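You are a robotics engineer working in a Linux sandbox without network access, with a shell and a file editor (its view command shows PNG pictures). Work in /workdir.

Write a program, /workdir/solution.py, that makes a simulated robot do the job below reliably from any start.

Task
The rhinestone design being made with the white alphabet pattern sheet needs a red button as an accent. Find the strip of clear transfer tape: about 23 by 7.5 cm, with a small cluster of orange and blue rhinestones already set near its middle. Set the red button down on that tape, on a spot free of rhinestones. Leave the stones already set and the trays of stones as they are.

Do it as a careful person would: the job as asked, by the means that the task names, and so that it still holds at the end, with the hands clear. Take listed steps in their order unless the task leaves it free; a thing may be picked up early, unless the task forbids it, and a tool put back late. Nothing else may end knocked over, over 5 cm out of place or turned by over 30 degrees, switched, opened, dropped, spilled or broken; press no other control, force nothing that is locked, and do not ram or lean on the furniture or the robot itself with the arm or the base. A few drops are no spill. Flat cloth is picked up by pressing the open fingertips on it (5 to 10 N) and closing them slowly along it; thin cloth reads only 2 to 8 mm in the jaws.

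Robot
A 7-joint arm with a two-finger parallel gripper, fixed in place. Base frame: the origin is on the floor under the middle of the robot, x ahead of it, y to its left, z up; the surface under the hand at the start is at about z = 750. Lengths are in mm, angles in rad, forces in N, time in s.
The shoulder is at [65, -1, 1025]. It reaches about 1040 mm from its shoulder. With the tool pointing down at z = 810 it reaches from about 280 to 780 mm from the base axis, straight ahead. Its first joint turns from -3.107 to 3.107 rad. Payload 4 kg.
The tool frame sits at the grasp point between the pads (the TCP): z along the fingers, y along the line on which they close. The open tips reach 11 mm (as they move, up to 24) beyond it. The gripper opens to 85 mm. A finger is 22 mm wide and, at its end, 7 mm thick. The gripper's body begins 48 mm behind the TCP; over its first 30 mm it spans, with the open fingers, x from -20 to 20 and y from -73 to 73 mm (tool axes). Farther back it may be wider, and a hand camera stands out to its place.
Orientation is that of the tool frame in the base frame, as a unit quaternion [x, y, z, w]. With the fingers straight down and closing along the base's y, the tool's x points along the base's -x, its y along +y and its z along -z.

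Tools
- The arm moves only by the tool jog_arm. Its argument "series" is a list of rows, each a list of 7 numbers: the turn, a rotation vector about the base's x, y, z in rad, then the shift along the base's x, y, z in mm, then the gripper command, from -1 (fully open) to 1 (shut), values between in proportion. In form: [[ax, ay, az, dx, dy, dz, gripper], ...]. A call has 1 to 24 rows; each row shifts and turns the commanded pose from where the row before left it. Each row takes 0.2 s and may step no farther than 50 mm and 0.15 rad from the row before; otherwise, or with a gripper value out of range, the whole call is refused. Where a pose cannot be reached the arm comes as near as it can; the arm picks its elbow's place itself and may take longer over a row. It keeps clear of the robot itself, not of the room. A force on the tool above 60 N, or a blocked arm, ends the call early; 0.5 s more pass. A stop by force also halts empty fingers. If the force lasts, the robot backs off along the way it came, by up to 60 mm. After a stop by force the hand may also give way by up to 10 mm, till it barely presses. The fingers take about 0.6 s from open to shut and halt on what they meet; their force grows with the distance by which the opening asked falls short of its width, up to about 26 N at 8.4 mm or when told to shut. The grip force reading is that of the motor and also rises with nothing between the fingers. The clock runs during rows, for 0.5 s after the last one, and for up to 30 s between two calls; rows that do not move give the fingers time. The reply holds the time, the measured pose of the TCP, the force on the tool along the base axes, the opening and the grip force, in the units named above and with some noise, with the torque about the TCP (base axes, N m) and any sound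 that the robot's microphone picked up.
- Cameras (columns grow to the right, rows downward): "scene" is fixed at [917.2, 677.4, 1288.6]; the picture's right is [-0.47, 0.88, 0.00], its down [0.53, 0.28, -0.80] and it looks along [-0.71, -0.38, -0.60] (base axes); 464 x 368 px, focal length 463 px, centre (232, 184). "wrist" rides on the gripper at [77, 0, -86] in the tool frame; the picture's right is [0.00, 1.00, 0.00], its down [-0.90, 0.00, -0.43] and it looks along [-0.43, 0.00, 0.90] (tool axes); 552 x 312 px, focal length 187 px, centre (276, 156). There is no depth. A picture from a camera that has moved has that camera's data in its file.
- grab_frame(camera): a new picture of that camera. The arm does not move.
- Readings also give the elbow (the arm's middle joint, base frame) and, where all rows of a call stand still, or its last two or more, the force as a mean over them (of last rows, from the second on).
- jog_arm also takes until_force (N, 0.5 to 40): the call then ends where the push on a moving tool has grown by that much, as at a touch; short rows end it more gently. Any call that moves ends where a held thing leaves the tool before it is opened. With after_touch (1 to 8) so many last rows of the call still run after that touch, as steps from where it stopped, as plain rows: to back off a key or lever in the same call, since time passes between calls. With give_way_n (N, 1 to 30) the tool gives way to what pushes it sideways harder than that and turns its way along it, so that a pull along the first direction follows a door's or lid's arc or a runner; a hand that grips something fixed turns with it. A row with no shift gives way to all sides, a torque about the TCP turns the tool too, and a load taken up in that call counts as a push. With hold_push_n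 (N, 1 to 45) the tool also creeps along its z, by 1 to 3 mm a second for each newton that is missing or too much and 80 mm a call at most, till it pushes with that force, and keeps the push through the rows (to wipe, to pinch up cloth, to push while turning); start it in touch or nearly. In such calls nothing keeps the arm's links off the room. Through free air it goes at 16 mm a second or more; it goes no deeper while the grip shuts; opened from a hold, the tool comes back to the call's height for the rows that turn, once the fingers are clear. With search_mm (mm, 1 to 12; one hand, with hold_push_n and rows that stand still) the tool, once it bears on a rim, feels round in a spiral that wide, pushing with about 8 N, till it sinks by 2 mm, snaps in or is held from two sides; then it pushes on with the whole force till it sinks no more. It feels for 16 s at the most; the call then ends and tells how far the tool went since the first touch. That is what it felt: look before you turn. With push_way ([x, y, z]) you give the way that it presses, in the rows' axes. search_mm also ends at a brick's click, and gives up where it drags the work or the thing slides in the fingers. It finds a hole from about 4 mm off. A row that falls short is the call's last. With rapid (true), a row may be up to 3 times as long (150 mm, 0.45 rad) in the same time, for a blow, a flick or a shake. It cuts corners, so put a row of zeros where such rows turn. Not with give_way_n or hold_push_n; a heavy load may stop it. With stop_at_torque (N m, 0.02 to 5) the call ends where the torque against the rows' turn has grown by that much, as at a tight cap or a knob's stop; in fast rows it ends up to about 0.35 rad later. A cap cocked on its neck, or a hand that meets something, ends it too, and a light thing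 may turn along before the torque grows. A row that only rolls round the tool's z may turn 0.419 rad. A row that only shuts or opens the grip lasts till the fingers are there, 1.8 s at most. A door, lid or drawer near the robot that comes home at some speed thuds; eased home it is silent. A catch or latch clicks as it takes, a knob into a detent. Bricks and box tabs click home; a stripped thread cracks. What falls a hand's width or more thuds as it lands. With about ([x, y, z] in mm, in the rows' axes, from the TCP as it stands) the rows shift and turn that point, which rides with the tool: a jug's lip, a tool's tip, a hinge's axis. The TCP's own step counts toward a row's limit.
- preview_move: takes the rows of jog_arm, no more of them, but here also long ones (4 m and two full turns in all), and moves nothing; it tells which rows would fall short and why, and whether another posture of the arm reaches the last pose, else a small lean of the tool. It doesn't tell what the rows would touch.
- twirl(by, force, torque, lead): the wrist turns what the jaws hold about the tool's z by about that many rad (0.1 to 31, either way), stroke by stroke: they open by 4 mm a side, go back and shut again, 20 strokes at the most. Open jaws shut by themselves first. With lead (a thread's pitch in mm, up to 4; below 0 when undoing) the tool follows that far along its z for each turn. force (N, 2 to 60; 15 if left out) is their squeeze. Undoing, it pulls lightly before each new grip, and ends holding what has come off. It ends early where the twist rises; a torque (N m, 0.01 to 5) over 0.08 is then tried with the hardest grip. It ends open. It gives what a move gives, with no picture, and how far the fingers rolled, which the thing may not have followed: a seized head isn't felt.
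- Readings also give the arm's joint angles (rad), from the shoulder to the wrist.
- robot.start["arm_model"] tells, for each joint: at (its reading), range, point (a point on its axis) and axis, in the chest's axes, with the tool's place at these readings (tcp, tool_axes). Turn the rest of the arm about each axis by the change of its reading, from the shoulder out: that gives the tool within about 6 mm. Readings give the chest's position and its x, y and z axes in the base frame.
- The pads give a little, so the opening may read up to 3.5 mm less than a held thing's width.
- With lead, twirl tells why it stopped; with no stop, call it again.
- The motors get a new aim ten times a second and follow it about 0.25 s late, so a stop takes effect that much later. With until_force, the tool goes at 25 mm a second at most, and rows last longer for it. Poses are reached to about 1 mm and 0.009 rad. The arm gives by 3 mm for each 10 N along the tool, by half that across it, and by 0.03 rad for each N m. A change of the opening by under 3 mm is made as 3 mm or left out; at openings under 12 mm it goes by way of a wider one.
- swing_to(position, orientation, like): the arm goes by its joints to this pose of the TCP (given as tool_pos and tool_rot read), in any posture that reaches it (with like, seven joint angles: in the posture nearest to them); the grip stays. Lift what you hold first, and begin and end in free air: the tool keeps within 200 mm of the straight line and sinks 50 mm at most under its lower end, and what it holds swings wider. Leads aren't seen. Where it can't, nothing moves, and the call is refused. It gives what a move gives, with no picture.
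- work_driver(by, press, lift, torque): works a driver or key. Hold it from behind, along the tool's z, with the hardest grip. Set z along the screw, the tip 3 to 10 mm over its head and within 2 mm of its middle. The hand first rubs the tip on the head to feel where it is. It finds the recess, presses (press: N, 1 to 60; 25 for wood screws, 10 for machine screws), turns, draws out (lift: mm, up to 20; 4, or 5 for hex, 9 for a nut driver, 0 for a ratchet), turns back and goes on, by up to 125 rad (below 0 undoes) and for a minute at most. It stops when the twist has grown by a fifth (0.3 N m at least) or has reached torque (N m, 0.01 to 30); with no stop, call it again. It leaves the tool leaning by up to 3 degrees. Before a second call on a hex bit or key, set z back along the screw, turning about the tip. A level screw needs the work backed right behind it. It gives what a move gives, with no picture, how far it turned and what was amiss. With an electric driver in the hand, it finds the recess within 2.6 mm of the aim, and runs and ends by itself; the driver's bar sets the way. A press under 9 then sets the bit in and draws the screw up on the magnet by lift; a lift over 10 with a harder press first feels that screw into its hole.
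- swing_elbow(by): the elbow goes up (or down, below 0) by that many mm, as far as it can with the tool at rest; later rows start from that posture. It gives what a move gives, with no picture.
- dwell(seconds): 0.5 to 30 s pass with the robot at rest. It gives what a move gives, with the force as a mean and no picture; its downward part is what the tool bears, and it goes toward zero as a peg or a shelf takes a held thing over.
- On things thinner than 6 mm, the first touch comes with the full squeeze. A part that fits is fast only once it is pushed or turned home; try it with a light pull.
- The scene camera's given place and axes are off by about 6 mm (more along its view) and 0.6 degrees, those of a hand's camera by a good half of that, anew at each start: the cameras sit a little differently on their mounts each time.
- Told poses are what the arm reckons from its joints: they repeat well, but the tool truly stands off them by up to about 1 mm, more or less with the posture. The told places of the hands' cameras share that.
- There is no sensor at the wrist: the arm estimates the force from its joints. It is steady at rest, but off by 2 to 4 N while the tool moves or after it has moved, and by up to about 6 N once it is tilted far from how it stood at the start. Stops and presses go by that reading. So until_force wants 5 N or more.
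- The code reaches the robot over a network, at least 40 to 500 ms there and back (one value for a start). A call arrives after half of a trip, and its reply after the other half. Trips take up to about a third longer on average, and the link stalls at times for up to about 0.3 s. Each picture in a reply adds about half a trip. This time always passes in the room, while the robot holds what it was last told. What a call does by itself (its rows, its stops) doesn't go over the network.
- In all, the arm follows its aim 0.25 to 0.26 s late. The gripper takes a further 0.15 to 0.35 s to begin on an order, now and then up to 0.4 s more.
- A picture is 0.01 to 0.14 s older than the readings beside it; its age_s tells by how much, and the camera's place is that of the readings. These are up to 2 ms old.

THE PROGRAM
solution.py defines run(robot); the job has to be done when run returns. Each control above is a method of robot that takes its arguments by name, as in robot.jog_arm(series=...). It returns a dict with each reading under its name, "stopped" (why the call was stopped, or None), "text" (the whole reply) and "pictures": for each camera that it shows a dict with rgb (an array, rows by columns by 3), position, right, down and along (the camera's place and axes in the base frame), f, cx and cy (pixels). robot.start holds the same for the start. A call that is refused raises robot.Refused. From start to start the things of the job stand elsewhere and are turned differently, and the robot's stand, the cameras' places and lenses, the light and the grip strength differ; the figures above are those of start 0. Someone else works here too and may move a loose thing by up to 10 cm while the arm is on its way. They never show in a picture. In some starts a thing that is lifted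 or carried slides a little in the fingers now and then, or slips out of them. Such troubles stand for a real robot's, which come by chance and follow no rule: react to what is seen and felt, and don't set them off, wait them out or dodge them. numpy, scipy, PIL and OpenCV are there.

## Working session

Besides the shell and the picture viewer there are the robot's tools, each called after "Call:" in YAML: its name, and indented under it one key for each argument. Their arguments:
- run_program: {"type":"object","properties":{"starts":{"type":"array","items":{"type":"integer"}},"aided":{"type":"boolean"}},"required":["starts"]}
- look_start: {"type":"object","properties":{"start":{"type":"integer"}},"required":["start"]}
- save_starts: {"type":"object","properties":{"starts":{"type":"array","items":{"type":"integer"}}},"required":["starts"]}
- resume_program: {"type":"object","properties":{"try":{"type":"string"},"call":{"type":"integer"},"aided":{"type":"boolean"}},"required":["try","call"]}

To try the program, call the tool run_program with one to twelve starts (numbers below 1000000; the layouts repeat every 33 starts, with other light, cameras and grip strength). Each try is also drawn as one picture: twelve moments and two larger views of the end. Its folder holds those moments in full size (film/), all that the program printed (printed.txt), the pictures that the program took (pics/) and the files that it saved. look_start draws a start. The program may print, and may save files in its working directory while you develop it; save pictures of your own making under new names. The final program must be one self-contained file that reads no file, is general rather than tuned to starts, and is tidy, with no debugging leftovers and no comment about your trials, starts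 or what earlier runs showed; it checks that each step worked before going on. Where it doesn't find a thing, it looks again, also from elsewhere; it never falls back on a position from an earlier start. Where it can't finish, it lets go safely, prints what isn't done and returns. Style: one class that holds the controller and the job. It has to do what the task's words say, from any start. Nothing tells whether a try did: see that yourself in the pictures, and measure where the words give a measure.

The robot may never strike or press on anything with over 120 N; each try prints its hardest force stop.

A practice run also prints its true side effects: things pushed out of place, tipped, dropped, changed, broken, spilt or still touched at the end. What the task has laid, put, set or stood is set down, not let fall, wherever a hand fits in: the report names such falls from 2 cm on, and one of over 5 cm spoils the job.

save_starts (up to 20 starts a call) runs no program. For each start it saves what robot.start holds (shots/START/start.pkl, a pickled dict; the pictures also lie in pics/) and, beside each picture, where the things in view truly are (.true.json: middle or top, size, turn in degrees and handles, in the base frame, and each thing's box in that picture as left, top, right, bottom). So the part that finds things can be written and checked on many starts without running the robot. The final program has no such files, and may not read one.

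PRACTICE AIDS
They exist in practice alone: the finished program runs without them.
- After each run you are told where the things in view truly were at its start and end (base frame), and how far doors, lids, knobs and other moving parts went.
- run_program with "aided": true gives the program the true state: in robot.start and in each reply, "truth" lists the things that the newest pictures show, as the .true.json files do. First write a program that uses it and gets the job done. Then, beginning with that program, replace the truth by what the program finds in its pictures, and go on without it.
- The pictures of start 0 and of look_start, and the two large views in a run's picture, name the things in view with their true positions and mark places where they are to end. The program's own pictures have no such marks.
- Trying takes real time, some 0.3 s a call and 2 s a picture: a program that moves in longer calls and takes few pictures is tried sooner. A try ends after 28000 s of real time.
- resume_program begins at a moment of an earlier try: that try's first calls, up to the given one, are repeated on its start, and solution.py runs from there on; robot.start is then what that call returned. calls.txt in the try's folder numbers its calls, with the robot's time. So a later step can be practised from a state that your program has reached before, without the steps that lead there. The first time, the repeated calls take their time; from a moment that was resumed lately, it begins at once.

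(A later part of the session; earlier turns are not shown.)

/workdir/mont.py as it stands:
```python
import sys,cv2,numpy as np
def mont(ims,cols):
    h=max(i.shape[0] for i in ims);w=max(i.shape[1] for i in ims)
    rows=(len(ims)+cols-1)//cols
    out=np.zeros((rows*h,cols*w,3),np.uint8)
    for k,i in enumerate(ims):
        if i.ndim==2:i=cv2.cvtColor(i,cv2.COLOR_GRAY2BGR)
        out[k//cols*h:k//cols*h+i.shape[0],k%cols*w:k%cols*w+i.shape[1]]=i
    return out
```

```bash
cd /workdir && cat mk.sh && wc -l core.py && sed -n 1,430p core.py
```

```text
#!/bin/bash
cd /workdir; if [ "$1" = final ]; then cp core.py solution.py; else cat core.py dbg.py $1 > solution.py; fi
python -c "import solution"
871 core.py
"""Set the red button down on the clear transfer tape, on a spot free of rhinestones.

Lengths are in mm, angles in rad. A place is an (x, y) on the table in the base frame, a
height is measured from the table top. A pose is (x, y, z, yaw, lean) of the TCP: yaw is the
heading of the hand's camera side, and lean tips the fingers toward that heading.
"""
from itertools import product
from types import SimpleNamespace

import cv2
import numpy as np
from scipy.spatial import cKDTree
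from scipy.spatial.transform import Rotation


class ButtonOnTape:
    """Finds the tape and the button in pictures, then picks, carries and sets down."""

    # The things.
    TABLE_Z = 750.0
    BUTTON_RADIUS = 11.0
    BUTTON_THICKNESS = 4.0
    TAPE_HEIGHT = 1.6           # at most, with the sheet under it
    TAPE_LENGTH = 228.0
    TAPE_WIDTHS = (62.0, 80.0)
    ALPHABET_SIZE = (196.0, 48.0)
    ROLL_RADIUS = 37.0
    ROLL_HEIGHT = 68.0

    # The hand.
    OPENING = 36.0
    RELEASE_OPENING = 30.0
    FINGER_HALF_WIDTH = 11.0
    FINGER_OUTLINE = 8.7        # where the fingertip's outline lies along the tool's x
    CORNER_OFFSET = 9.5         # where a leaning fingertip pinches, from the middle of its edge
    MAX_LEAN = 0.5              # for the sake of reach
    CLEARING_LEANS = (0.15, 0.3, 0.45, 0.6, 0.75)       # to keep the hand's body off a neighbour
    TWISTS = np.radians(np.linspace(-165, 165, 45))     # yaws, counted from the arm's heading

    # Heights of the fingertips.
    TRAVEL_HEIGHT = 92.0
    APPROACH_HEIGHT = 35.0
    CARRY_HEIGHT = 20.0         # just over the trays: a button that slips has not far to fall
    LOOK_HEIGHT = 12.0
    PINCH_HEIGHT = -0.3         # brushing the surface, or the pads ride over the button's thin rim

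    ATTEMPTS = 12

    def __init__(self, robot):
        self.robot = robot
        self.reading = start = robot.start
        joints = np.array(start["arm_model"]["point"])
        self.shoulder = np.array([*joints[0, :2], joints[1, 2]]) + start["chest position"]
        self.reach = sum(np.linalg.norm(joints[i + 2] - joints[i]) for i in (1, 3)) - 8.0
        self.hand_length = np.linalg.norm(joints[5] - start["arm_model"]["tcp"])
        self.take_measured_pose()
        self.camera_mount = self.turn.inv().apply(
            start["pictures"]["wrist"]["position"] - self.aim[:3])
        self.outlines = {opening: self.outline_hand(opening) for opening in (0, self.OPENING)}
        self.mount_error = np.zeros(3)
        self.mount_contrast = 0.25
        self.grip = -1.0
        self.slipped = False
        self.tape = self.button = self.grasp = None
        self.rolls = []
        self.grasps_tried = []

    # ------------------------------------------------------------------ geometry

    @staticmethod
    def direction(angle):
        return np.array([np.cos(angle), np.sin(angle)])

    @classmethod
    def axes(cls, angle):
        """Rows: the unit vectors along and across a heading."""
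        return np.array([cls.direction(angle), cls.direction(angle + np.pi / 2)])

    @staticmethod
    def tip_length(opening):
        """How far the fingertips stand beyond the TCP; they swing on a parallelogram."""
        return np.sqrt(57.5 ** 2 - (opening / 2 - 5.5) ** 2) - 33.0

    @staticmethod
    def project(picture, points):
        """Column and row of points; those behind the camera fall outside the picture."""
        rays = points - picture["position"]
        depth = rays @ picture["along"]
        scale = picture["f"] / np.maximum(depth, 1.0)
        cols = picture["cx"] - 0.5 + scale * (rays @ picture["right"])
        rows = picture["cy"] - 0.5 + scale * (rays @ picture["down"])
        return np.where(depth > 1.0, cols, -1.0), rows

    @staticmethod
    def rays(picture, cols, rows):
        """Lines of sight through pixels, scaled to unit depth."""
        right = (np.asarray(cols) + 0.5 - picture["cx"]) / picture["f"]
        down = (np.asarray(rows) + 0.5 - picture["cy"]) / picture["f"]
        return (picture["along"] + np.multiply.outer(right, picture["right"])
                + np.multiply.outer(down, picture["down"]))

    def top_view(self, picture, centre, angle, half_size, pitch, height=0.0):
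        """The picture's log brightness, redrawn as a map of a level plane."""
        u, v = (np.arange(-round(h / pitch), round(h / pitch) + 1) * pitch for h in half_size)
        local = np.stack(np.meshgrid(u, v), axis=-1)
        places = centre + local @ self.axes(angle)
        level = np.full(places.shape[:2] + (1,), self.TABLE_Z + height)
        cols, rows = self.project(picture, np.concatenate([places, level], axis=-1))
        grey = np.log(picture["rgb"].astype(np.float32).mean(axis=2) + 8.0)
        seen = (cols >= 0) & (rows >= 0) & (cols <= grey.shape[1] - 1) & (rows <= grey.shape[0] - 1)
        shade = cv2.remap(grey - np.float32(np.percentile(grey, 90)),
                          np.clip(cols, -1, 9999).astype(np.float32),
                          np.clip(rows, -1, 9999).astype(np.float32),
                          cv2.INTER_LINEAR, borderMode=cv2.BORDER_REPLICATE)
        return SimpleNamespace(shade=shade, seen=seen, places=places, local=local, u=u, v=v,
                               pitch=pitch)

    @staticmethod
    def disc(diameter, pitch):
        size = 2 * round(diameter / pitch / 2) + 1
        return cv2.getStructuringElement(cv2.MORPH_ELLIPSE, (size, size))

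    @staticmethod
    def blur(image, sigma, pitch):
        return cv2.GaussianBlur(image.astype(np.float32), (0, 0), sigma / pitch)

    def ink(self, view, size=12.0):
        """How much darker small marks are than the ground about them, and that ground."""
        shade = self.blur(view.shade, 0.6, view.pitch)
        ground = cv2.morphologyEx(shade, cv2.MORPH_CLOSE, self.disc(size, view.pitch))
        return ground - shade, ground

    def dots(self, view, ink):
        """The middles of small dark marks."""
        return view.seen & (ink > 0.08) & (ink == cv2.dilate(ink, self.disc(3, view.pitch)))

    # ---------------------------------------------------------------- perception

    def see_buttons(self, picture, tolerance=0.4):
        """Places of the deep red, round, button-sized things in a picture, best first."""
        rgb = picture["rgb"].astype(np.float32)
        grey = rgb.mean(axis=2)
        white = np.median(rgb[grey >= np.percentile(grey, 75)], axis=0)
        rgb *= 200.0 / np.maximum(white, 1.0)
        red = (rgb[..., 0] - rgb[..., 1:].max(axis=2)) / (rgb[..., 0] + 25.0)
        count, labels, stats, _ = cv2.connectedComponentsWithStats((red > 0.22).astype(np.uint8))
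        found = []
        for label in range(1, count):
            if stats[label, cv2.CC_STAT_AREA] < 15:
                continue
            blob = labels == label
            redness = np.percentile(red[blob], 80)
            rows, cols = np.nonzero(blob & (red > 0.5 * redness))
            rays = self.rays(picture, cols, rows)
            if redness < 0.38 or rays[:, 2].max() > -0.1:
                continue
            depth = (self.TABLE_Z + self.BUTTON_THICKNESS / 2 - picture["position"][2]) / rays[:, 2]
            points = (picture["position"] + depth[:, None] * rays)[:, :2]
            weights = depth ** 3
            place = np.average(points, axis=0, weights=weights)
            sizes = 2 * np.sqrt(np.abs(np.linalg.eigvalsh(np.cov(points.T, aweights=weights))))
            misfit = np.abs(np.log(sizes / self.BUTTON_RADIUS + 1e-3)).max()
            if misfit < tolerance:
                found.append((misfit - redness, place))
        return [place for _, place in sorted(found, key=lambda item: item[0])]

    def see_alphabet(self, picture, centre, half_size, ruled_out=()):
        """The block of dotted letters: a long, faintly marked patch with blank paper beside it."""
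        view = self.top_view(picture, centre, 0.0, (half_size, half_size), 1.5)
        ink, ground = self.ink(view, 14.0)
        marked = np.clip((self.blur(np.minimum(ink, 0.3), 4.0, view.pitch) - 0.025) / 0.035, 0, 1)
        marked[(ground < -0.9) | (ink > 0.9)] = -0.5
        marked[~view.seen] = 0.3
        for place in ruled_out:
            marked[np.linalg.norm(view.places - place, axis=2) < 70] = 0.0
        pitch = 2 * view.pitch
        marked, places = marked[::2, ::2], view.places[::2, ::2]
        length, width = self.ALPHABET_SIZE
        span = np.arange(-40, 41) * pitch
        grid = np.stack(np.meshgrid(span, span), axis=-1)
        best = None
        for angle in np.arange(0, np.pi, np.pi / 60):
            u, v = np.moveaxis(np.abs(grid @ self.axes(angle).T), -1, 0)
            inside = (u < length / 2) & (v < width / 2)
            beside = (u < length / 2 + 12) & (v < width / 2 + 22) & ~(
                (u < length / 2 + 4) & (v < width / 2 + 6))
            score = (cv2.filter2D(marked, -1, (inside / inside.sum()).astype(np.float32))
                     - cv2.filter2D(np.abs(marked), -1, (beside / beside.sum()).astype(np.float32)))
            peak = np.unravel_index(score.argmax(), score.shape)
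            if best is None or score[peak] > best.score:
                best = SimpleNamespace(score=float(score[peak]), centre=places[peak], angle=angle)
        return best

    def is_dotted_paper(self, picture, alphabet):
        """Whether a close picture shows the letters' many small dots on evenly bright paper."""
        view = self.top_view(picture, alphabet.centre, alphabet.angle,
                             np.array(self.ALPHABET_SIZE) / 2, 0.75)
        ink, ground = self.ink(view)
        dots = self.dots(view, self.blur(ink, 0.6, view.pitch))
        return dots.sum() > 130 and np.ptp(np.percentile(ground[view.seen], [8, 95])) < 0.6

    def brightness_steps(self, view, axis):
        """Sharp, faint rises of the bare paper's brightness along an axis of the map.

        Gives the rise and a weight that is zero where print or things are in the way.
        """
        ink, ground = self.ink(view)
        bare = (view.seen & (ground > -1.0) & (ink < 0.06)).astype(np.uint8)
        bare = cv2.erode(bare, np.ones((3, 3), np.uint8)).astype(np.float32)

        def band(near, far):
            reach = round(max(abs(near), abs(far)) / view.pitch)
            offsets = np.arange(-reach, reach + 1) * view.pitch
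            kernel = np.outer((offsets >= near) & (offsets <= far), np.ones(round(4 / view.pitch)))
            kernel = (kernel if axis == 0 else kernel.T).astype(np.float32) / kernel.sum()
            share = cv2.filter2D(bare, -1, kernel)
            return cv2.filter2D(bare * view.shade, -1, kernel) / np.maximum(share, 1e-3), share

        (high, high_share), (low, low_share) = band(0.5, 3.0), band(-3.0, -0.5)
        weight = np.clip(2 * np.minimum(high_share, low_share) - 0.6, 0, 1)
        rise = high - low
        size = (round(4 / view.pitch), 2 * round(10 / view.pitch) + 1)[::1 if axis == 0 else -1]
        slope = cv2.blur(rise * weight, size) / np.maximum(cv2.blur(weight, size), 1e-3)
        return np.clip(rise - slope, -0.02, 0.02) / 0.02, weight

    def see_tape(self, picture, near):
        """The tape as a slightly darker strip with two long, straight, parallel edges."""
        def edges(angle):
            view = self.top_view(picture, near.centre, angle, (150, 90), 0.75)
            rise, weight = self.brightness_steps(view, 0)
            profile = (rise * weight).sum(axis=1) / (weight.sum(axis=1) + 60)
            gap = view.v[None, :] - view.v[:, None]
            fits = (gap >= self.TAPE_WIDTHS[0]) & (gap <= self.TAPE_WIDTHS[1])
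            pair = np.sqrt(np.outer(np.maximum(-profile, 0), np.maximum(profile, 0))) * fits
            low, high = np.unravel_index(pair.argmax(), pair.shape)
            return SimpleNamespace(score=float(pair[low, high]), angle=angle, view=view, low=low,
                                   high=high, along=(rise * weight)[high] - (rise * weight)[low])

        fit = max(map(edges, near.angle + np.radians(np.arange(-12, 12.1, 0.75))),
                  key=lambda fit: fit.score)
        view = fit.view
        rise, weight = (a[fit.low + 4:fit.high - 3] for a in self.brightness_steps(view, 1))
        ends = cv2.dilate(np.abs((rise * weight).sum(axis=0))[None], np.ones((1, 5)))[0]
        half = round(self.TAPE_LENGTH / 2 / view.pitch)
        middles = np.arange(half, len(view.u) - half)
        support = [(fit.along[m - half:m + half] - 0.2).sum() + ends[m - half] + ends[m + half]
                   for m in middles]
        offset = [view.u[middles[np.argmax(support)]], (view.v[fit.low] + view.v[fit.high]) / 2]
        return SimpleNamespace(score=fit.score, angle=fit.angle,
                               centre=near.centre + offset @ self.axes(fit.angle),
                               width=view.v[fit.high] - view.v[fit.low])

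    def printed(self, places, alphabet):
        """Which places lie in the block of letters."""
        from_letters = np.abs((places - alphabet.centre) @ self.axes(alphabet.angle).T)
        return (from_letters < np.array(self.ALPHABET_SIZE) / 2 + [12, 8]).all(axis=-1)

    def see_marks(self, picture, tape, alphabet):
        """Places of stones and other things on and about the tape, but for print and button."""
        view = self.top_view(picture, tape.centre, tape.angle, (150, 70), 0.75)
        ink = self.blur(self.ink(view)[0], 0.6, view.pitch)
        printed = self.printed(view.places, alphabet)
        dots = printed & self.dots(view, ink)
        if dots.sum() < 20:
            return np.empty((0, 2))
        limit = np.median(ink[dots]) * np.where(printed, 1.55, 0.6)
        marks = view.places[view.seen & (ink > limit)]
        for button in self.see_buttons(picture):
            marks = marks[np.linalg.norm(marks - button, axis=1) > self.BUTTON_RADIUS + 4]
        return marks

    def stone_darkness(self, picture, stones):
        """How dark a picture is at or just beside the stones' places; hidden counts as dark."""
        middle, half_size = stones.mean(axis=0), 130
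        view = self.top_view(picture, middle, 0.0, (half_size, half_size), 1.0)
        ink, ground = self.ink(view)
        darkness = np.where(view.seen & (ground > -0.9), self.blur(ink, 0.8, view.pitch), 1.0)
        cols, rows = np.round(stones - middle + half_size).astype(int).T
        return max(darkness[rows + down, cols + right].mean()
                   for down, right in product(range(-7, 8), repeat=2))

    def tape_unmoved(self, picture):
        """Whether the stones, and so the tape, still lie where they lay when it was found."""
        return self.stone_darkness(picture, self.tape.stones) > 0.6 * self.tape.darkness

    def note_roll(self, picture, near):
        """Notes the roll of tape, the one tall thing about: a dark core in a bright ring."""
        view = self.top_view(picture, near, 0.0, (280, 280), 2.0, self.ROLL_HEIGHT)
        span = np.arange(-17, 18) * view.pitch
        radius = np.hypot(*np.meshgrid(span, span))

        def share(mask, kernel):
            return cv2.filter2D(mask.astype(np.float32), -1, (kernel / kernel.sum()).astype(np.float32))

        core, ring = radius < 16, (radius > 22) & (radius < 33)
        dark, bright = view.seen & (view.shade < -0.8), view.seen & (view.shade > -0.7)
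        score = (share(dark, core) - 2 * share(bright, core)
                 + share(bright, ring) - 2 * share(dark, ring))
        peak = np.unravel_index(score.argmax(), score.shape)
        if score[peak] > 1.5:
            roll = view.places[peak]
            self.rolls = [old for old in self.rolls if np.linalg.norm(old - roll) > 45] + [roll]

    def see_clutter(self, picture, button):
        """Places round the button that differ from the bare table, with their weights."""
        contrast = 0.0
        for colour in np.dsplit(picture["rgb"], 3):
            view = self.top_view({**picture, "rgb": colour}, button, 0.0, (110, 110), 1.5)
            smooth = cv2.medianBlur(np.clip(200 + 80 * view.shade, 0, 255).astype(np.uint8), 31)
            contrast = np.maximum(contrast, np.abs(view.shade - (smooth - 200.0) / 80))
        _, labels, stats, _ = cv2.connectedComponentsWithStats((view.shade < -0.9).astype(np.uint8))
        floor = (labels > 0) & (stats[labels, cv2.CC_STAT_AREA] * view.pitch ** 2 > 3000)
        floor = cv2.dilate(floor.astype(np.uint8), self.disc(8, view.pitch)) > 0
        distance = np.linalg.norm(view.local, axis=2)
        things = (view.seen & ~floor & ~self.printed(view.places, self.tape.alphabet)
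                  & (contrast > 0.12) & (distance > self.BUTTON_RADIUS + 6) & (distance < 65))
        weights = np.minimum(contrast[things], 0.5) * view.pitch ** 2
        return (np.vstack([view.places[things], self.tape.marks]),
                np.concatenate([weights, np.ones(len(self.tape.marks))]))

    def calibrate_camera(self, picture):
        """Finds the open fingertips in a picture, which tells how the camera sits on the hand."""
        tool, turn = np.array(self.reading["tool_pos"]), Rotation.from_quat(self.reading["tool_rot"])
        half, tip = self.reading["gripper_width"] / 2, self.tip_length(self.OPENING)
        grey = picture["rgb"].astype(np.float32).mean(axis=2)
        grey /= np.percentile(grey, 90)
        shifts = np.stack(np.meshgrid(*[np.arange(-18, 18.1, 0.5)] * 2), axis=-1).reshape(-1, 1, 2)

        def brightness(points):
            pixels = np.column_stack(self.project(picture, tool + turn.apply(points)))
            spots = (pixels + shifts).astype(np.float32)
            return cv2.remap(grey, spots[..., 0], spots[..., 1], cv2.INTER_LINEAR).mean(axis=1)

        found, contrast = [], np.inf
        for side in (-1, 1):
            front = np.array([[self.FINGER_OUTLINE, side * (half + y), tip] for y in range(1, 7)])
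            inner = np.array([[x, side * half, tip] for x in range(-7, 8, 2)])
            edges = np.array([brightness(line + out) - brightness(line - out)
                              for line, out in ((front, [1, 0, 0]), (inner, [0, -side, 0]))])
            best = edges.sum(axis=0).argmax()
            found.append(shifts[best, 0])
            contrast = min(contrast, edges[:, best].min())
        if contrast < self.mount_contrast or (np.abs(found[0] - found[1]) > [7, 2]).any():
            return
        middle = np.array([self.FINGER_OUTLINE, 0, tip])
        pixel = np.array(self.project(picture, tool + turn.apply(middle))) + np.mean(found, axis=0)
        ray = turn.inv().apply(self.rays(picture, *pixel))
        camera = turn.inv().apply(picture["position"] - tool)
        self.mount_error = middle - (camera + ray * (tip - camera[2]) / ray[2])
        self.mount_contrast = contrast

    def look(self, camera="wrist"):
        """A new picture; the hand camera's place is corrected for its mount."""
        picture = dict(self.robot.grab_frame(camera=camera)["pictures"][camera])
        if camera == "wrist":
            if abs(self.reading["gripper_width"] - self.OPENING) < 3:
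                self.calibrate_camera(picture)
            picture["position"] = picture["position"] + self.turn.apply(self.mount_error)
        return picture

    # --------------------------------------------------------------------- poses

    def bearing(self, place):
        """The heading from the arm's first joint to a place."""
        return np.arctan2(place[1] - self.shoulder[1], place[0] - self.shoulder[0])

    @staticmethod
    def wrap(angle):
        return (angle + np.pi) % (2 * np.pi) - np.pi

    @staticmethod
    def attitude(yaw, lean):
        return Rotation.from_euler("ZYX", [yaw, -lean, np.pi])

    def raised(self, pose):
        """A pose lifted to the travel height, if it is lower."""
        travel_z = self.TABLE_Z + self.TRAVEL_HEIGHT + self.tip_length(self.OPENING)
        return np.array([*pose[:2], max(pose[2], travel_z), *pose[3:]])

    def overreach(self, pose):
        """By how much a pose, come to by way of the travel height, is out of the arm's reach."""
        wrist = self.raised(pose)[:3] - self.attitude(*pose[3:]).apply([0, 0, self.hand_length])
        return np.linalg.norm(wrist - self.shoulder) - self.reach

    def reachable(self, pose):
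        return self.overreach(pose) <= 0

    def camera_pose(self, place, height, yaw, lean):
        """The pose with the camera above a place, leaning more if it is far away."""
        for lean in np.arange(lean, 0.9, 0.03):
            camera = np.array([*place, self.TABLE_Z + height])
            pose = np.array([*(camera - self.attitude(yaw, lean).apply(self.camera_mount)), yaw, lean])
            if self.reachable(pose):
                return pose
        return None

    def corner_depth(self, turn, opening):
        """How far the fingers' lowest corner lies under the TCP."""
        corners = [[side * self.FINGER_HALF_WIDTH, 0, self.tip_length(opening)] for side in (-1, 1)]
        return -turn.apply(corners)[:, 2].min()

    def pinch_pose(self, place, height, yaw, lean, offset):
        """The pose with the pinch above a place and the fingers' lowest corner at a height.

        The pinch lies on the fingertips' edge, offset from its middle toward the camera side.
        """
        turn = self.attitude(yaw, lean)
        pinch = turn.apply([offset, 0, self.tip_length(self.OPENING)])
        z = self.TABLE_Z + height + self.corner_depth(turn, self.OPENING)
        return np.array([*(place - pinch[:2]), z, yaw, lean])

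    def grasp_pose(self, place, height, yaw):
        return self.pinch_pose(place, height, yaw, self.grasp.lean, self.grasp.offset)

    def tip_height(self):
        """The measured height of the fingers' lowest corner."""
        depth = self.corner_depth(self.turn, self.reading["gripper_width"])
        return self.reading["tool_pos"][2] - depth - self.TABLE_Z

    def least_lean(self, place, twist):
        """The least lean, tips away from the base, at which the fingers get to a place, or None."""
        outward = np.copysign(1.0, np.cos(twist))
        for lean in outward * np.arange(0, self.MAX_LEAN, 0.01):
            offset = -outward * self.CORNER_OFFSET
            if self.reachable(self.pinch_pose(place, 0, self.bearing(place) + twist, lean, offset)):
                return lean
        return None

    def path(self, start, end, step):
        """Poses from one to another: round the base, within reach and the last joint's range."""
```

```bash
cd /workdir && sed -n 430,900p core.py
```

```text
        """Poses from one to another: round the base, within reach and the last joint's range."""
        def polar(pose):
            bearing = self.bearing(pose)
            return np.array([np.linalg.norm(pose[:2] - self.shoulder[:2]), bearing, pose[2],
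                             self.wrap(pose[3] - bearing), pose[4]])

        def waypoint(radius, bearing, z, twist, lean):
            outward = self.direction(bearing)
            pose = np.array([*(self.shoulder[:2] + radius * outward), z, bearing + twist, lean])
            pose[:2] -= 1.15 * max(self.overreach(pose) - allowed, 0) * outward
            return pose

        def waypoints(count):
            return np.array([waypoint(*values) for values in np.linspace(first, last, count + 1)])

        first, last = polar(start), polar(end)
        allowed = max(self.overreach(start), self.overreach(end), 0)
        last_joint = self.reading["joint angles"][6]
        if abs(first[3]) > 2.0 and first[3] * last_joint < -2.0:
            first[3] += 2 * np.pi * np.sign(last_joint)
        pace = 30 * np.diff(waypoints(30), axis=0)
        rows = np.linalg.norm(pace[:, :3], axis=1) / step, np.linalg.norm(pace[:, 3:], axis=1) / 0.13
        return list(waypoints(int(np.max(rows)) + 1)[1:])

    def outline_hand(self, opening):
        """Points on the hand, which widens from its tips up, and on its camera, in tool axes."""
        stations = [0, 41, 100, 110, 170]
        half_depths = [12, 15, 24, 40, 48]
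        half_widths = [opening / 2 + 7, opening / 2 + 30, opening / 9 + 65, 60, 48]
        points = [[x * np.interp(up, stations, half_depths), y * np.interp(up, stations, half_widths),
                   self.tip_length(opening) - up]
                  for up in range(0, 171, 10) for x in (-1, 1) for y in np.linspace(-1, 1, 7)]
        return np.vstack([points, self.camera_mount + list(product((-15, 15), (-40, 0, 40), [12]))])

    def gap_to_roll(self, points, margin):
        """The gap between the roll and those of some points that come below its top."""
        low = points[points[:, 2] < self.TABLE_Z + self.ROLL_HEIGHT + margin, :2]
        distances = [np.linalg.norm(low - roll, axis=1) for roll in self.rolls]
        return np.min(distances, initial=np.inf) - self.ROLL_RADIUS

    def hand_clearance(self, pose, opening=OPENING):
        """The gap between the roll and the hand."""
        outline = pose[:3] + self.attitude(*pose[3:]).apply(self.outlines[opening])
        return self.gap_to_roll(outline, 8.0)

    def sight_clearance(self, pose, place):
        """The gap between the roll and the hand camera's line of sight to a place."""
        camera = pose[:3] + self.attitude(*pose[3:]).apply(self.camera_mount)
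        return self.gap_to_roll(np.linspace([*place, self.TABLE_Z], camera, 60), 0.0)

    # -------------------------------------------------------------------- motion

    def take_measured_pose(self):
        self.turn = Rotation.from_quat(self.reading["tool_rot"])
        yaw, pitch, _ = self.turn.as_euler("ZYX")
        self.aim = np.array([*self.reading["tool_pos"], yaw, -pitch])

    def move(self, pose, step=40.0, **options):
        """Moves to a pose. False if the move was stopped or fell short."""
        rows = []
        for waypoint in self.path(self.aim, pose, step) + [pose]:
            turn = self.attitude(*waypoint[3:])
            row = [*(turn * self.turn.inv()).as_rotvec(), *(waypoint - self.aim)[:3], self.grip]
            rows.append([float(value) for value in row])
            self.aim, self.turn = np.array(waypoint), turn
        for first in range(0, len(rows), 24):
            self.reading = self.robot.jog_arm(series=rows[first:first + 24], **options)
            if self.reading["stopped"]:
                self.slipped |= "left the tool" in self.reading["stopped"]
                break
        if options and self.reading["stopped"]:
            self.aim[2] = self.reading["tool_pos"][2]
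            return False
        turn_error = (Rotation.from_quat(self.reading["tool_rot"]) * self.turn.inv()).magnitude()
        if (self.reading["stopped"] or turn_error > 0.06
                or np.linalg.norm(self.aim[:3] - self.reading["tool_pos"]) > 6):
            self.take_measured_pose()
            return False
        return True

    def shift_height(self, by, step=10.0, **options):
        return self.move(self.aim + [0, 0, by, 0, 0], step, **options)

    def rise(self):
        """Goes straight up to the travel height."""
        if self.raised(self.aim)[2] > self.aim[2] + 1:
            self.move(self.raised(self.aim), 25.0)

    def descend(self, pose):
        """Goes straight down to a pose, unless the hand meets something."""
        return self.aim[2] < pose[2] + 1 or self.move(pose, 10.0, until_force=10)

    def travel(self, pose):
        """Goes to a pose over the top of the things on the table."""
        self.rise()
        return self.move(self.raised(pose)) and self.descend(pose)

    def set_opening(self, width):
        self.grip, self.slipped = 1 - 2 * width / 85.0, False
        self.reading = self.robot.jog_arm(series=[[0.0] * 6 + [self.grip]] * 2)

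    def touch_down(self, lowest):
        """Feels its way down to a height. Gives the height of a touch on the way, or None.

        A stop well above the table counts only if a second try gets no farther.
        """
        previous = np.inf
        for _ in range(5):
            if self.shift_height(lowest - self.tip_height(), 1.0, until_force=6) or self.slipped:
                return None
            height = self.tip_height()
            if height < self.TAPE_HEIGHT or height > previous - 0.5:
                break
            previous = height
        return height

    def settle_at(self, height):
        """Brings the fingers to a height in one step from above; tiny steps are not followed."""
        for _ in range(3):
            self.shift_height(height + 3.5 - self.tip_height())
            self.reading = self.robot.dwell(seconds=0.5)
            self.shift_height(height - self.tip_height())
            if abs(height - self.tip_height()) < 0.4 or self.slipped:
                return

    def holding(self):
        misfit = abs(self.reading["gripper_width"] - 2 * self.BUTTON_RADIUS)
        return self.grip == 1 and not self.slipped and misfit < 2.7

    @staticmethod
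    def require(condition, problem):
        if not condition:
            raise RuntimeError(problem)

    # ----------------------------------------------------------------- searching

    def sweep(self):
        """Places from which to look over the table, the nearest first."""
        here = self.bearing(self.aim)
        for bearing in sorted(np.radians(np.arange(-70, 111, 30)), key=lambda b: abs(b - here)):
            for radius in (480, 700):
                yield self.shoulder[:2] + radius * self.direction(bearing)

    def overview(self, place):
        """A picture from high above a place, or None if the arm does not get there."""
        pose = self.camera_pose(place, 295, self.bearing(place), 0.32)
        return self.look() if pose is not None and self.travel(pose) else None

    def inspect_tape(self, alphabet):
        """Looks closely, from several sides if need be, for the tape over an alphabet."""
        for height, along, lean in ((180, 0, 0.15), (215, 40, 0.3), (180, -40, 0.0), (250, 0, 0.45)):
            bearing = self.bearing(alphabet.centre)
            yaw = bearing + self.wrap(2 * (alphabet.angle + np.pi / 2 - bearing)) / 2
            offset = (along * self.direction(alphabet.angle)
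                      + height * (0.15 - lean) * self.direction(yaw))
            pose = self.camera_pose(alphabet.centre + offset, height, yaw, lean)
            if pose is None or not self.travel(pose):
                continue
            picture = self.look()
            alphabet = self.see_alphabet(picture, alphabet.centre, 200)
            if alphabet.score < 0.3:
                return False
            if not self.is_dotted_paper(picture, alphabet):
                continue
            tape = self.see_tape(picture, alphabet)
            tape.marks = self.see_marks(picture, tape, alphabet)
            central = (np.abs(self.on_tape(tape.marks, tape)) < [45, tape.width / 2]).all(axis=1)
            if tape.score > 0.4 and 20 < central.sum() < 900:
                tape.alphabet, tape.viewpoint, tape.stones = alphabet, pose, tape.marks[central]
                tape.darkness = self.stone_darkness(picture, tape.stones)
                self.tape = tape
                return True
        return False

    def find_tape(self):
        """Finds the alphabet from afar and the tape on it from near by."""
        def pictures():
            yield self.look("scene")
            yield self.look()
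            for place in self.sweep():
                yield self.overview(place)

        for picture in filter(None, pictures()):
            ruled_out = []
            while len(ruled_out) < 2:
                alphabet = self.see_alphabet(picture, self.shoulder[:2] + [250, 150], 780, ruled_out)
                if alphabet.score < 0.45:
                    break
                if self.inspect_tape(alphabet):
                    return
                ruled_out.append(alphabet.centre)
        raise RuntimeError("the transfer tape was not found")

    def find_button(self):
        """Finds the button, and gives a picture from straight above it."""
        def guesses():
            if self.button is not None:
                yield self.button
            yield from self.see_buttons(self.look("scene"))
            yield self.tape.centre
            yield from self.sweep()

        for place in guesses():
            for _ in range(3):
                picture = self.overview(place)
                buttons = self.see_buttons(picture) if picture else []
                if not buttons:
                    break
                self.button = buttons[0]
                if np.linalg.norm(self.button - place) < 35:
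                    return picture
                place = self.button
        raise RuntimeError("the red button was not found")

    # ------------------------------------------------------------------ planning

    def on_tape(self, places, tape):
        """Places in the tape's own axes, from its middle."""
        return (np.asarray(places) - tape.centre) @ self.axes(tape.angle).T

    def choose_spot(self):
        """A spot on the tape's middle line with room for the fingers, best on the button's side."""
        local = np.stack(np.meshgrid(np.arange(-76, 77, 2), np.arange(-6, 7, 2)), axis=-1).reshape(-1, 2)
        spots = self.tape.centre + local @ self.axes(self.tape.angle)
        room = cKDTree(self.tape.marks).query(spots)[0]
        stones, button = self.on_tape([self.tape.stones.mean(axis=0), self.button], self.tape)[:, 0]
        past_stones = (local[:, 0] - stones) * (button - stones) < 0
        merit = np.minimum(room, 33) - np.abs(local) @ [0.08, 0.3] - 4 * past_stones
        for index in np.argsort(-merit):
            if room[index] > 26 and self.least_lean(spots[index], 0.0) is not None:
                return spots[index]
        raise RuntimeError("no free spot on the tape is within reach")

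    def possible_pinches(self, spot):
        """Yaws, leans and offsets that reach button and spot and get down to the button's rim."""
        lean_at_spot = self.least_lean(spot, 0.0)
        for twist in self.TWISTS:
            yaw, least = self.bearing(self.button) + twist, self.least_lean(self.button, twist)
            leans = [lean for lean in self.CLEARING_LEANS if lean > lean_at_spot]
            if least is not None:
                leans.append(np.copysign(max(abs(least), lean_at_spot), least))
            for lean, offset in product(leans, self.CORNER_OFFSET * np.linspace(-1, 1, 5)):
                edge_height = self.CORNER_OFFSET * abs(np.tan(lean)) + offset * np.tan(lean)
                if edge_height < 0.5 and self.reachable(self.pinch_pose(self.button, 0, yaw, lean, offset)):
                    yield yaw, lean, offset

    def choose_grasp(self, picture, spot):
        """The most upright, centred pinch that keeps clear of the neighbours, or None."""
        self.note_roll(picture, self.button)
        places, weights = self.see_clutter(picture, self.button)
        failed = np.array([grasp.yaw for grasp in self.grasps_tried
                           if np.linalg.norm(grasp.place - self.button) < 6])
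        options = []
        for yaw, lean, offset in self.possible_pinches(spot):
            pose = self.pinch_pose(self.button, 0, yaw, lean, offset)
            gap = self.hand_clearance(pose)
            sight = self.sight_clearance(pose + [0, 0, self.LOOK_HEIGHT, 0, 0], self.button)
            outside = np.abs((places - self.button) @ self.axes(yaw).T + [offset, 0]) - [13, 30]
            crowding = weights @ np.exp(-np.linalg.norm(np.maximum(outside, 0), axis=1) / 4)
            cost = (0.3 * (yaw - self.bearing(self.button)) ** 2 + 5 * lean ** 2 + 0.02 * offset ** 2
                    + 0.5 * crowding + 0.02 * max(20 - gap, 0) ** 2 + 0.06 * max(16 - sight, 0) ** 2
                    + 4 * np.exp(-(self.wrap(failed - yaw) / 0.3) ** 2).sum())
            if gap > 4:
                options.append(SimpleNamespace(cost=cost, place=self.button, yaw=yaw, lean=lean,
                                               offset=offset, confirmed=len(failed) > 1))
        return min(options, key=lambda grasp: grasp.cost, default=None)

    def choose_slide(self, picture, spot):
        """A free way out for a button beside the roll, and a hold on its top for shut fingertips."""
        self.require(self.rolls, "the button is out of reach")
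        roll = min(self.rolls, key=lambda roll: np.linalg.norm(roll - self.button))
        places, weights = self.see_clutter(picture, self.button)

        def trouble(track):
            from_roll = np.linalg.norm(track - roll, axis=1)
            in_the_way = cKDTree(track).query(places)[0] < self.BUTTON_RADIUS + 4
            return (0.2 * weights @ in_the_way + 0.3 * np.linalg.norm(track[-1] - spot)
                    - 0.3 * from_roll[-1] + 5 * (from_roll[0] - from_roll.min()))

        track = min((np.linspace(self.button, self.button + 55 * self.direction(heading), 7)
                     for heading in np.radians(np.arange(0, 360, 15))), key=trouble)
        aside = 6 * (self.button - roll) / np.linalg.norm(self.button - roll)
        options = []
        for yaw, lean, offset in self.possible_pinches(spot):
            poses = [self.pinch_pose(place + aside, self.BUTTON_THICKNESS, yaw, lean, offset)
                     for place in track[::2]]
            gap = min(self.hand_clearance(pose, 0) for pose in poses)
            sight = self.sight_clearance(self.raised(poses[0]), self.button)
            cost = (0.3 * (yaw - self.bearing(self.button)) ** 2 + 5 * lean ** 2
                    + 0.1 * max(15 - gap, 0) ** 2 + 0.06 * max(16 - sight, 0) ** 2)
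            if gap > -6 and all(map(self.reachable, poses)):
                options.append(SimpleNamespace(cost=cost, place=self.button, yaw=yaw, lean=lean,
                                               offset=offset, confirmed=False, aside=aside,
                                               shift=track[-1] - track[0]))
        self.require(options, "the button lies where the hand cannot get at it")
        return min(options, key=lambda slide: slide.cost)

    def yaw_at(self, place):
        """The yaw nearest to the grasp's at which the held button gets to a place."""
        twist = self.wrap(self.grasp.yaw - self.bearing(self.grasp.place))
        yaws = self.bearing(place) + self.TWISTS
        return min(yaws, key=lambda yaw: abs(yaw - self.bearing(self.grasp.place) - twist)
                   + 10 * (not self.reachable(self.grasp_pose(place, 0, yaw))))

    # ------------------------------------------------------------------- the job

    def line_up(self, height):
        """Brings the pinch over the button as the camera shows it from a height."""
        buttons = self.see_buttons(self.look(), 0.25)
        self.require(buttons or self.grasp.confirmed, "the button is not to be seen under the hand")
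        self.button = next(iter(buttons), self.button)
        self.require(np.linalg.norm(self.button - self.grasp.place) < 12, "the button has moved")
        self.move(self.grasp_pose(self.button, height, self.grasp.yaw))

    def slide_out(self):
        """Slides a cornered button into the open, with the shut fingertips pressed on its top."""
        slide = self.grasp
        self.require(self.travel(self.grasp_pose(self.button, self.TRAVEL_HEIGHT, slide.yaw)),
                     "the hand did not get over the button")
        self.line_up(self.TRAVEL_HEIGHT)
        self.set_opening(0)
        self.move(self.grasp_pose(self.button + slide.aside, self.TRAVEL_HEIGHT, slide.yaw))
        self.require(self.shift_height(self.LOOK_HEIGHT - self.tip_height(), until_force=10),
                     "the hand did not get down to the button")
        top = self.touch_down(-10.0)
        self.require(top is not None and abs(top - self.BUTTON_THICKNESS) < 2.5,
                     "the fingertips did not come down on the button")
        self.move(self.aim + [*slide.shift, 0, 0, 0], 5.0)
        self.button = self.button + slide.shift
        self.let_go()

    def pick_up(self):
        """Comes down over the button under the camera's watch and pinches it by its rim."""
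        self.grasps_tried.append(self.grasp)
        for height, go in ((self.APPROACH_HEIGHT, self.travel), (self.LOOK_HEIGHT, self.descend)):
            self.require(go(self.grasp_pose(self.button, height, self.grasp.yaw)),
                         "the hand did not get down to the button")
            self.line_up(height)
        ground = self.touch_down(-10.0)
        self.require(ground is not None and ground < self.BUTTON_THICKNESS - 1.2,
                     "the fingers did not come down beside the button")
        growth = self.tip_length(2 * self.BUTTON_RADIUS) - self.tip_length(self.OPENING)
        self.settle_at(ground + self.PINCH_HEIGHT + growth)
        self.set_opening(0)
        self.grasp.height = self.tip_height()
        self.require(self.holding(), "the fingers missed the button")
        self.shift_height(self.CARRY_HEIGHT, 8.0)
        self.require(self.holding(), "the button slipped out as it was lifted")

    def carry(self, place):
        """Carries the button to above a place, low unless the roll is in the way."""
        goal = self.grasp_pose(place, self.CARRY_HEIGHT, self.yaw_at(place))
        least_gap = min(8.0, self.hand_clearance(self.aim) - 1, self.hand_clearance(goal) - 1)
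        blocked = any(self.hand_clearance(pose) < least_gap for pose in self.path(self.aim, goal, 10.0))
        arrived = self.travel(goal) if blocked else self.move(goal, 20.0)
        return arrived and self.holding()

    def lower(self):
        """Lowers the button onto the surface without pressing it, which could shove the sheet."""
        height = self.grasp.height + self.TAPE_HEIGHT
        self.shift_height(min(height + 12 - self.tip_height(), 0), 6.0)
        if self.holding() and self.touch_down(height + 3.5) is None and self.holding():
            self.settle_at(height)
        return self.holding()

    def let_go(self):
        """Opens and draws back. Empty fingers rise first, lest they drag what they rest on."""
        if self.reading["gripper_width"] > 2 and not self.slipped:
            self.set_opening(max(self.RELEASE_OPENING, self.reading["gripper_width"] + 5))
        self.shift_height(20.0, 5.0)
        self.rise()
        self.set_opening(self.OPENING)

    def back_out(self):
        """Leaves the hand empty, open and high; a button still held goes back to where it lay."""
        if self.holding():
            self.carry(self.grasp.place)
        if self.holding():
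            self.lower()
        if self.grip == 1:
            self.let_go()
        self.rise()

    def check_result(self):
        """Looks whether the button lies wholly on the tape and clear of the stones."""
        self.travel(self.tape.viewpoint)
        picture = self.look()
        if not self.tape_unmoved(picture):
            self.find_tape()
            picture = self.look()
        buttons = self.see_buttons(picture, 0.25)
        self.require(buttons, "the button is not to be seen on the tape")
        self.button = buttons[0]
        margin = (np.array([self.TAPE_LENGTH, self.tape.width]) / 2 - self.BUTTON_RADIUS
                  - np.abs(self.on_tape(self.button, self.tape)))
        self.require(margin.min() > 4, "the button does not lie wholly on the tape")
        room = np.linalg.norm(self.tape.marks - self.button, axis=1).min() - self.BUTTON_RADIUS
        self.require(room > 6, "the button lies too near to the rhinestones")

    def attempt(self):
        """One go at the whole transfer, with a check after each step."""
        if self.tape is None:
            self.find_tape()
        picture = self.find_button()
        spot = self.choose_spot()
        self.grasp = self.choose_grasp(picture, spot)
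        if self.grasp is None:
            self.grasp = self.choose_slide(picture, spot)
            self.slide_out()
            self.grasp = self.choose_grasp(self.find_button(), spot)
            self.require(self.grasp, "the button is still cornered")
        self.pick_up()
        self.require(self.carry(spot), "the button did not get to the tape")
        if not self.tape_unmoved(self.look()):
            self.tape = None
            raise RuntimeError("the tape has moved")
        self.require(self.lower(), "the button was not set down")
        self.let_go()
        self.button = spot
        self.check_result()
        self.rise()

    def run(self):
        self.set_opening(self.OPENING)
        scene = self.robot.start["pictures"]["scene"]
        for button in self.see_buttons(scene)[:1]:
            self.button = button
            self.note_roll(scene, button)
        for number in range(1, self.ATTEMPTS + 1):
            try:
                self.attempt()
            except (RuntimeError, self.robot.Refused) as problem:
                print(f"Attempt {number} failed: {problem}.")
                self.back_out()
            else:
                print("Done: the red button lies on the tape, clear of the rhinestones.")
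                return
        print("Not done: the red button has not been set on a free spot of the tape.")


def run(robot):
    ButtonOnTape(robot).run()
```

```bash
cd /workdir && ./mk.sh final && awk '{ if (length($0) > 104) print FILENAME": "FNR": "length($0) }' solution.py; python -m pyflakes solution.py 2>&1 | head; cat ends.py; cat near.py; cat dbg.py
```

```text
solution.py: 652: 105
solution.py: 673: 108
python3.13: No module named pyflakes
import sys,glob,cv2
from mont import mont
ims=[]
for d in sorted(glob.glob(f'runs/{sys.argv[1]}_*')):
    f=sorted(glob.glob(d+'/pics/*_wrist.png'))[-1]
    i=cv2.imread(f)[20:200,116:436];i=cv2.resize(i,None,fx=1.6,fy=1.6,interpolation=cv2.INTER_CUBIC)
    cv2.putText(i,d[9:],(5,20),0,.7,(0,160,0),2);ims.append(i)
cv2.imwrite('v/a.png',mont(ims,3))


def relocate(J, where):
    """practice only: put the button somewhere awkward, then forget everything"""
    J.set_opening(36)
    scene = J.robot.start["pictures"]["scene"]
    J.button = J.see_buttons(scene)[0]
    J.find_tape()
    side = np.sign(J.on_tape(J.tape.alphabet.centre, J.tape)[1])
    ax = J.axes(J.tape.angle) * side
    guess = J.tape.centre + np.array([347, -92]) @ ax
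    J.note_roll(J.overview(guess), guess)
    target = where(J, ax)
    print("target", target.round(1))
    for _ in range(4):
        try:
            pic = J.find_button(); here = J.button
            J.button = target
            clutter = J.see_clutter; J.see_clutter = lambda p, b: (np.zeros((1, 2)), np.zeros(1))
            g = J.choose_grasp(pic, here); J.see_clutter = clutter
            yaw_t = g.yaw
            J.button = g.place = here
            J.grasp = g
            g.yaw = J.bearing(here) + (0 if np.cos(yaw_t - J.bearing(target)) > 0 else 2.8 * np.sign(np.sin(yaw_t - J.bearing(target))))
            J.pick_up()
            J.travel(J.grasp_pose(target, 35, yaw_t)); J.require(J.lower(), "lost"); J.let_go(); J.rise()
            break
        except RuntimeError as e:
            print("setup", e); J.back_out()
    J.tape = J.grasp = None; J.rolls = []; J.grasps_tried = []
    print("---")


def run(robot):
    J = ButtonOnTape(robot)
    rng = np.random.default_rng(int(robot.start["pictures"]["scene"]["rgb"].sum()))
    def where(J, ax):
        d, a = rng.uniform(51, 60), np.radians(rng.uniform(120, 225))
        print("d", round(d, 1), "angle", round(np.degrees(a)))
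        return J.rolls[-1] + d * J.direction(a) @ ax
    relocate(J, where)
    J.run()


def _wrap(name, show):
    f = getattr(ButtonOnTape, name)
    def g(self, *a, **k):
        r = f(self, *a, **k)
        t = show(self, r, a)
        if t: print(t)
        return r
    setattr(ButtonOnTape, name, g)
R = lambda x, n=1: np.round(x, n).tolist() if x is not None else None
_wrap("see_tape", lambda s, r, a: f"tape {a[1].score:.2f} {r.score:.2f} {R(r.centre,0)} w{r.width}")
_wrap("choose_grasp", lambda s, r, a: r and f"grasp c{r.cost:.0f} {R(r.place)} tw{np.degrees(r.yaw-s.bearing(r.place)):.0f} ln{r.lean:.2f} of{r.offset} gap{s.hand_clearance(s.pinch_pose(r.place,0,r.yaw,r.lean,r.offset)):.0f} rolls{R(s.rolls,0)} mc{s.mount_contrast:.2f}")
_wrap("touch_down", lambda s, r, a: r is not None and f"touch {R(r,2)}")
_wrap("settle_at", lambda s, r, a: f"settle {a[0]:.2f} {s.tip_height()-a[0]:.2f} w{s.reading['gripper_width']} fz{s.reading['ft_force'][2]}")
_wrap("stone_darkness", lambda s, r, a: f"dark {r:.2f} n{len(a[1])}")
_wrap("check_result", lambda s, r, a: f"end {R(s.on_tape(s.button,s.tape))} {R(s.button)}")
_wrap("move", lambda s, r, a: None if r or "as much as was asked" in str(s.reading["stopped"]) else f"move {str(s.reading['stopped'])[:50]} {s.reading['tool_pos']} h{s.tip_height():.1f}")
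_wrap("choose_slide", lambda s, r, a: f"slide {R(r.place)} by {R(r.shift,0)} c{r.cost:.0f} tw{np.degrees(r.yaw-s.bearing(r.place)):.0f} ln{r.lean:.2f} of{r.offset} gap{s.hand_clearance(s.pinch_pose(r.place+r.aside,4,r.yaw,r.lean,r.offset),0):.0f} rolls{R(s.rolls,0)}")
_lg = ButtonOnTape.let_go
def _let_go(s):
    if s.reading["gripper_width"] < 2: print("f", s.reading["ft_force"], f"h{s.tip_height():.1f}")
    _lg(s)
ButtonOnTape.let_go = _let_go
```

Call:
run_program:
  starts: [1005,990]

```text
start 1005: the program ran to its end; ended at 97 s after 66 calls; force stops 0; side effects: none; picture: runs/023_start1005/film.png
truly, at the start (base frame, mm): button middle [358.0, 344.0, 752.0], turned 16.0 degrees; transfer tape middle [141.0, 488.0, 750.0], its own corners [[255.0, 518.0, 750.0], [29.0, 525.0, 750.0], [27.0, 457.0, 750.0], [253.0, 450.0, 750.0]], 100% lying open; roll of transfer tape middle [485.0, 385.0, 784.0], turned 180.0 degrees; pot lid middle [563.0, 368.0, 772.0], turned 180.0 degrees; pot lid middle [627.0, 370.0, 772.0], turned 180.0 degrees; pot lid middle [563.0, 435.0, 772.0], turned 180.0 degrees; pot lid middle [624.0, 437.0, 772.0], turned 180.0 degrees; wax picker middle [243.0, 399.0, 753.0], turned 131.0 degrees; pot lid middle [694.0, 366.0, 772.0], turned 180.0 degrees; pink sorting tray middle [496.0, 497.0, 755.0], turned -85.0 degrees; pot lid middle [693.0, 438.0, 772.0], turned 180.0 degrees; pot lid middle [761.0, 366.0, 772.0], turned 180.0 degrees
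truly, at the end (base frame, mm): button middle [191.0, 484.0, 752.0], turned 21.0 degrees; transfer tape middle [140.0, 486.0, 750.0], its own corners [[254.0, 516.0, 750.0], [28.0, 525.0, 750.0], [26.0, 457.0, 750.0], [251.0, 448.0, 750.0]], 100% lying open; pattern sheet middle [149.0, 498.0, 750.0], its own corners [[303.0, 595.0, 750.0], [7.0, 612.0, 750.0], [-5.0, 402.0, 750.0], [292.0, 385.0, 750.0]], 100% lying open; wax picker middle [241.0, 396.0, 753.0], turned 129.0 degrees; tray of blue stones middle [153.0, 590.0, 756.0], turned 88.0 degrees; tray of green stones middle [-3.0, 506.0, 755.0], turned 67.0 degrees; button middle [360.0, 582.0, 752.0], turned 180.0 degrees; tray of purple stones middle [-12.0, 586.0, 755.0], turned 130.0 degrees; roll of transfer tape middle [485.0, 385.0, 784.0], turned 180.0 degrees; pink sorting tray middle [496.0, 497.0, 755.0], turned -85.0 degrees; stone brush middle [470.0, 672.0, 755.0], turned -88.0 degrees; pot lid middle [563.0, 435.0, 772.0], turned 180.0 degrees; pot lid middle [563.0, 368.0, 772.0], turned 180.0 degrees; pot lid middle [624.0, 437.0, 772.0], turned 180.0 degrees
truly, parts that move: tweezer leg turns from 0 (shut) to 4 (open) degrees: -0 at the start, -0 to -0 on the way, -0 at the end
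Attempt 1 failed: the button has moved.
Attempt 2 failed: the button did not get to the tape.
Done: the red button lies on the tape, clear of the rhinestones.

start 990: the program ran to its end; ended at 55 s after 36 calls; force stops 0; side effects: none; picture: runs/023_start990/film.png
truly, at the start (base frame, mm): button middle [604.0, 414.0, 752.0], turned -63.0 degrees; transfer tape middle [341.0, 488.0, 750.0], its own corners [[455.0, 518.0, 750.0], [229.0, 525.0, 750.0], [227.0, 457.0, 750.0], [453.0, 450.0, 750.0]], 100% lying open; wax picker middle [443.0, 399.0, 753.0], turned 131.0 degrees; roll of transfer tape middle [685.0, 385.0, 784.0], turned 180.0 degrees; pattern sheet middle [350.0, 500.0, 750.0], its own corners [[503.0, 598.0, 750.0], [207.0, 612.0, 750.0], [197.0, 402.0, 750.0], [494.0, 388.0, 750.0]], 100% lying open; pot lid middle [763.0, 368.0, 772.0], turned 180.0 degrees; pot lid middle [763.0, 435.0, 772.0], turned 180.0 degrees; pink sorting tray middle [696.0, 497.0, 755.0], turned -85.0 degrees; tray of blue stones middle [353.0, 591.0, 756.0], turned 89.0 degrees; pot lid middle [827.0, 370.0, 772.0], turned 180.0 degrees; tray of green stones middle [198.0, 505.0, 755.0], turned 67.0 degrees
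truly, at the end (base frame, mm): button middle [390.0, 487.0, 752.0], turned -59.0 degrees; transfer tape middle [341.0, 488.0, 750.0], its own corners [[455.0, 518.0, 750.0], [229.0, 525.0, 750.0], [227.0, 457.0, 750.0], [453.0, 450.0, 750.0]], 100% lying open; pattern sheet middle [350.0, 500.0, 750.0], its own corners [[503.0, 598.0, 750.0], [207.0, 612.0, 750.0], [197.0, 402.0, 750.0], [494.0, 388.0, 750.0]], 100% lying open; wax picker middle [443.0, 399.0, 753.0], turned 131.0 degrees; tray of blue stones middle [353.0, 591.0, 756.0], turned 89.0 degrees; tray of green stones middle [198.0, 505.0, 755.0], turned 67.0 degrees; tray of purple stones middle [188.0, 586.0, 755.0], turned 131.0 degrees; tray of orange stones middle [276.0, 642.0, 755.0], turned -46.0 degrees; roll of transfer tape middle [685.0, 385.0, 784.0], turned 180.0 degrees; pink sorting tray middle [696.0, 497.0, 755.0], turned -85.0 degrees; pot lid middle [763.0, 435.0, 772.0], turned 180.0 degrees; pot lid middle [763.0, 368.0, 772.0], turned 180.0 degrees
truly, parts that move: tweezer leg turns from 0 (shut) to 4 (open) degrees: -0 at the start, -0 to -0 on the way, -0 at the end
Done: the red button lies on the tape, clear of the rhinestones.
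```

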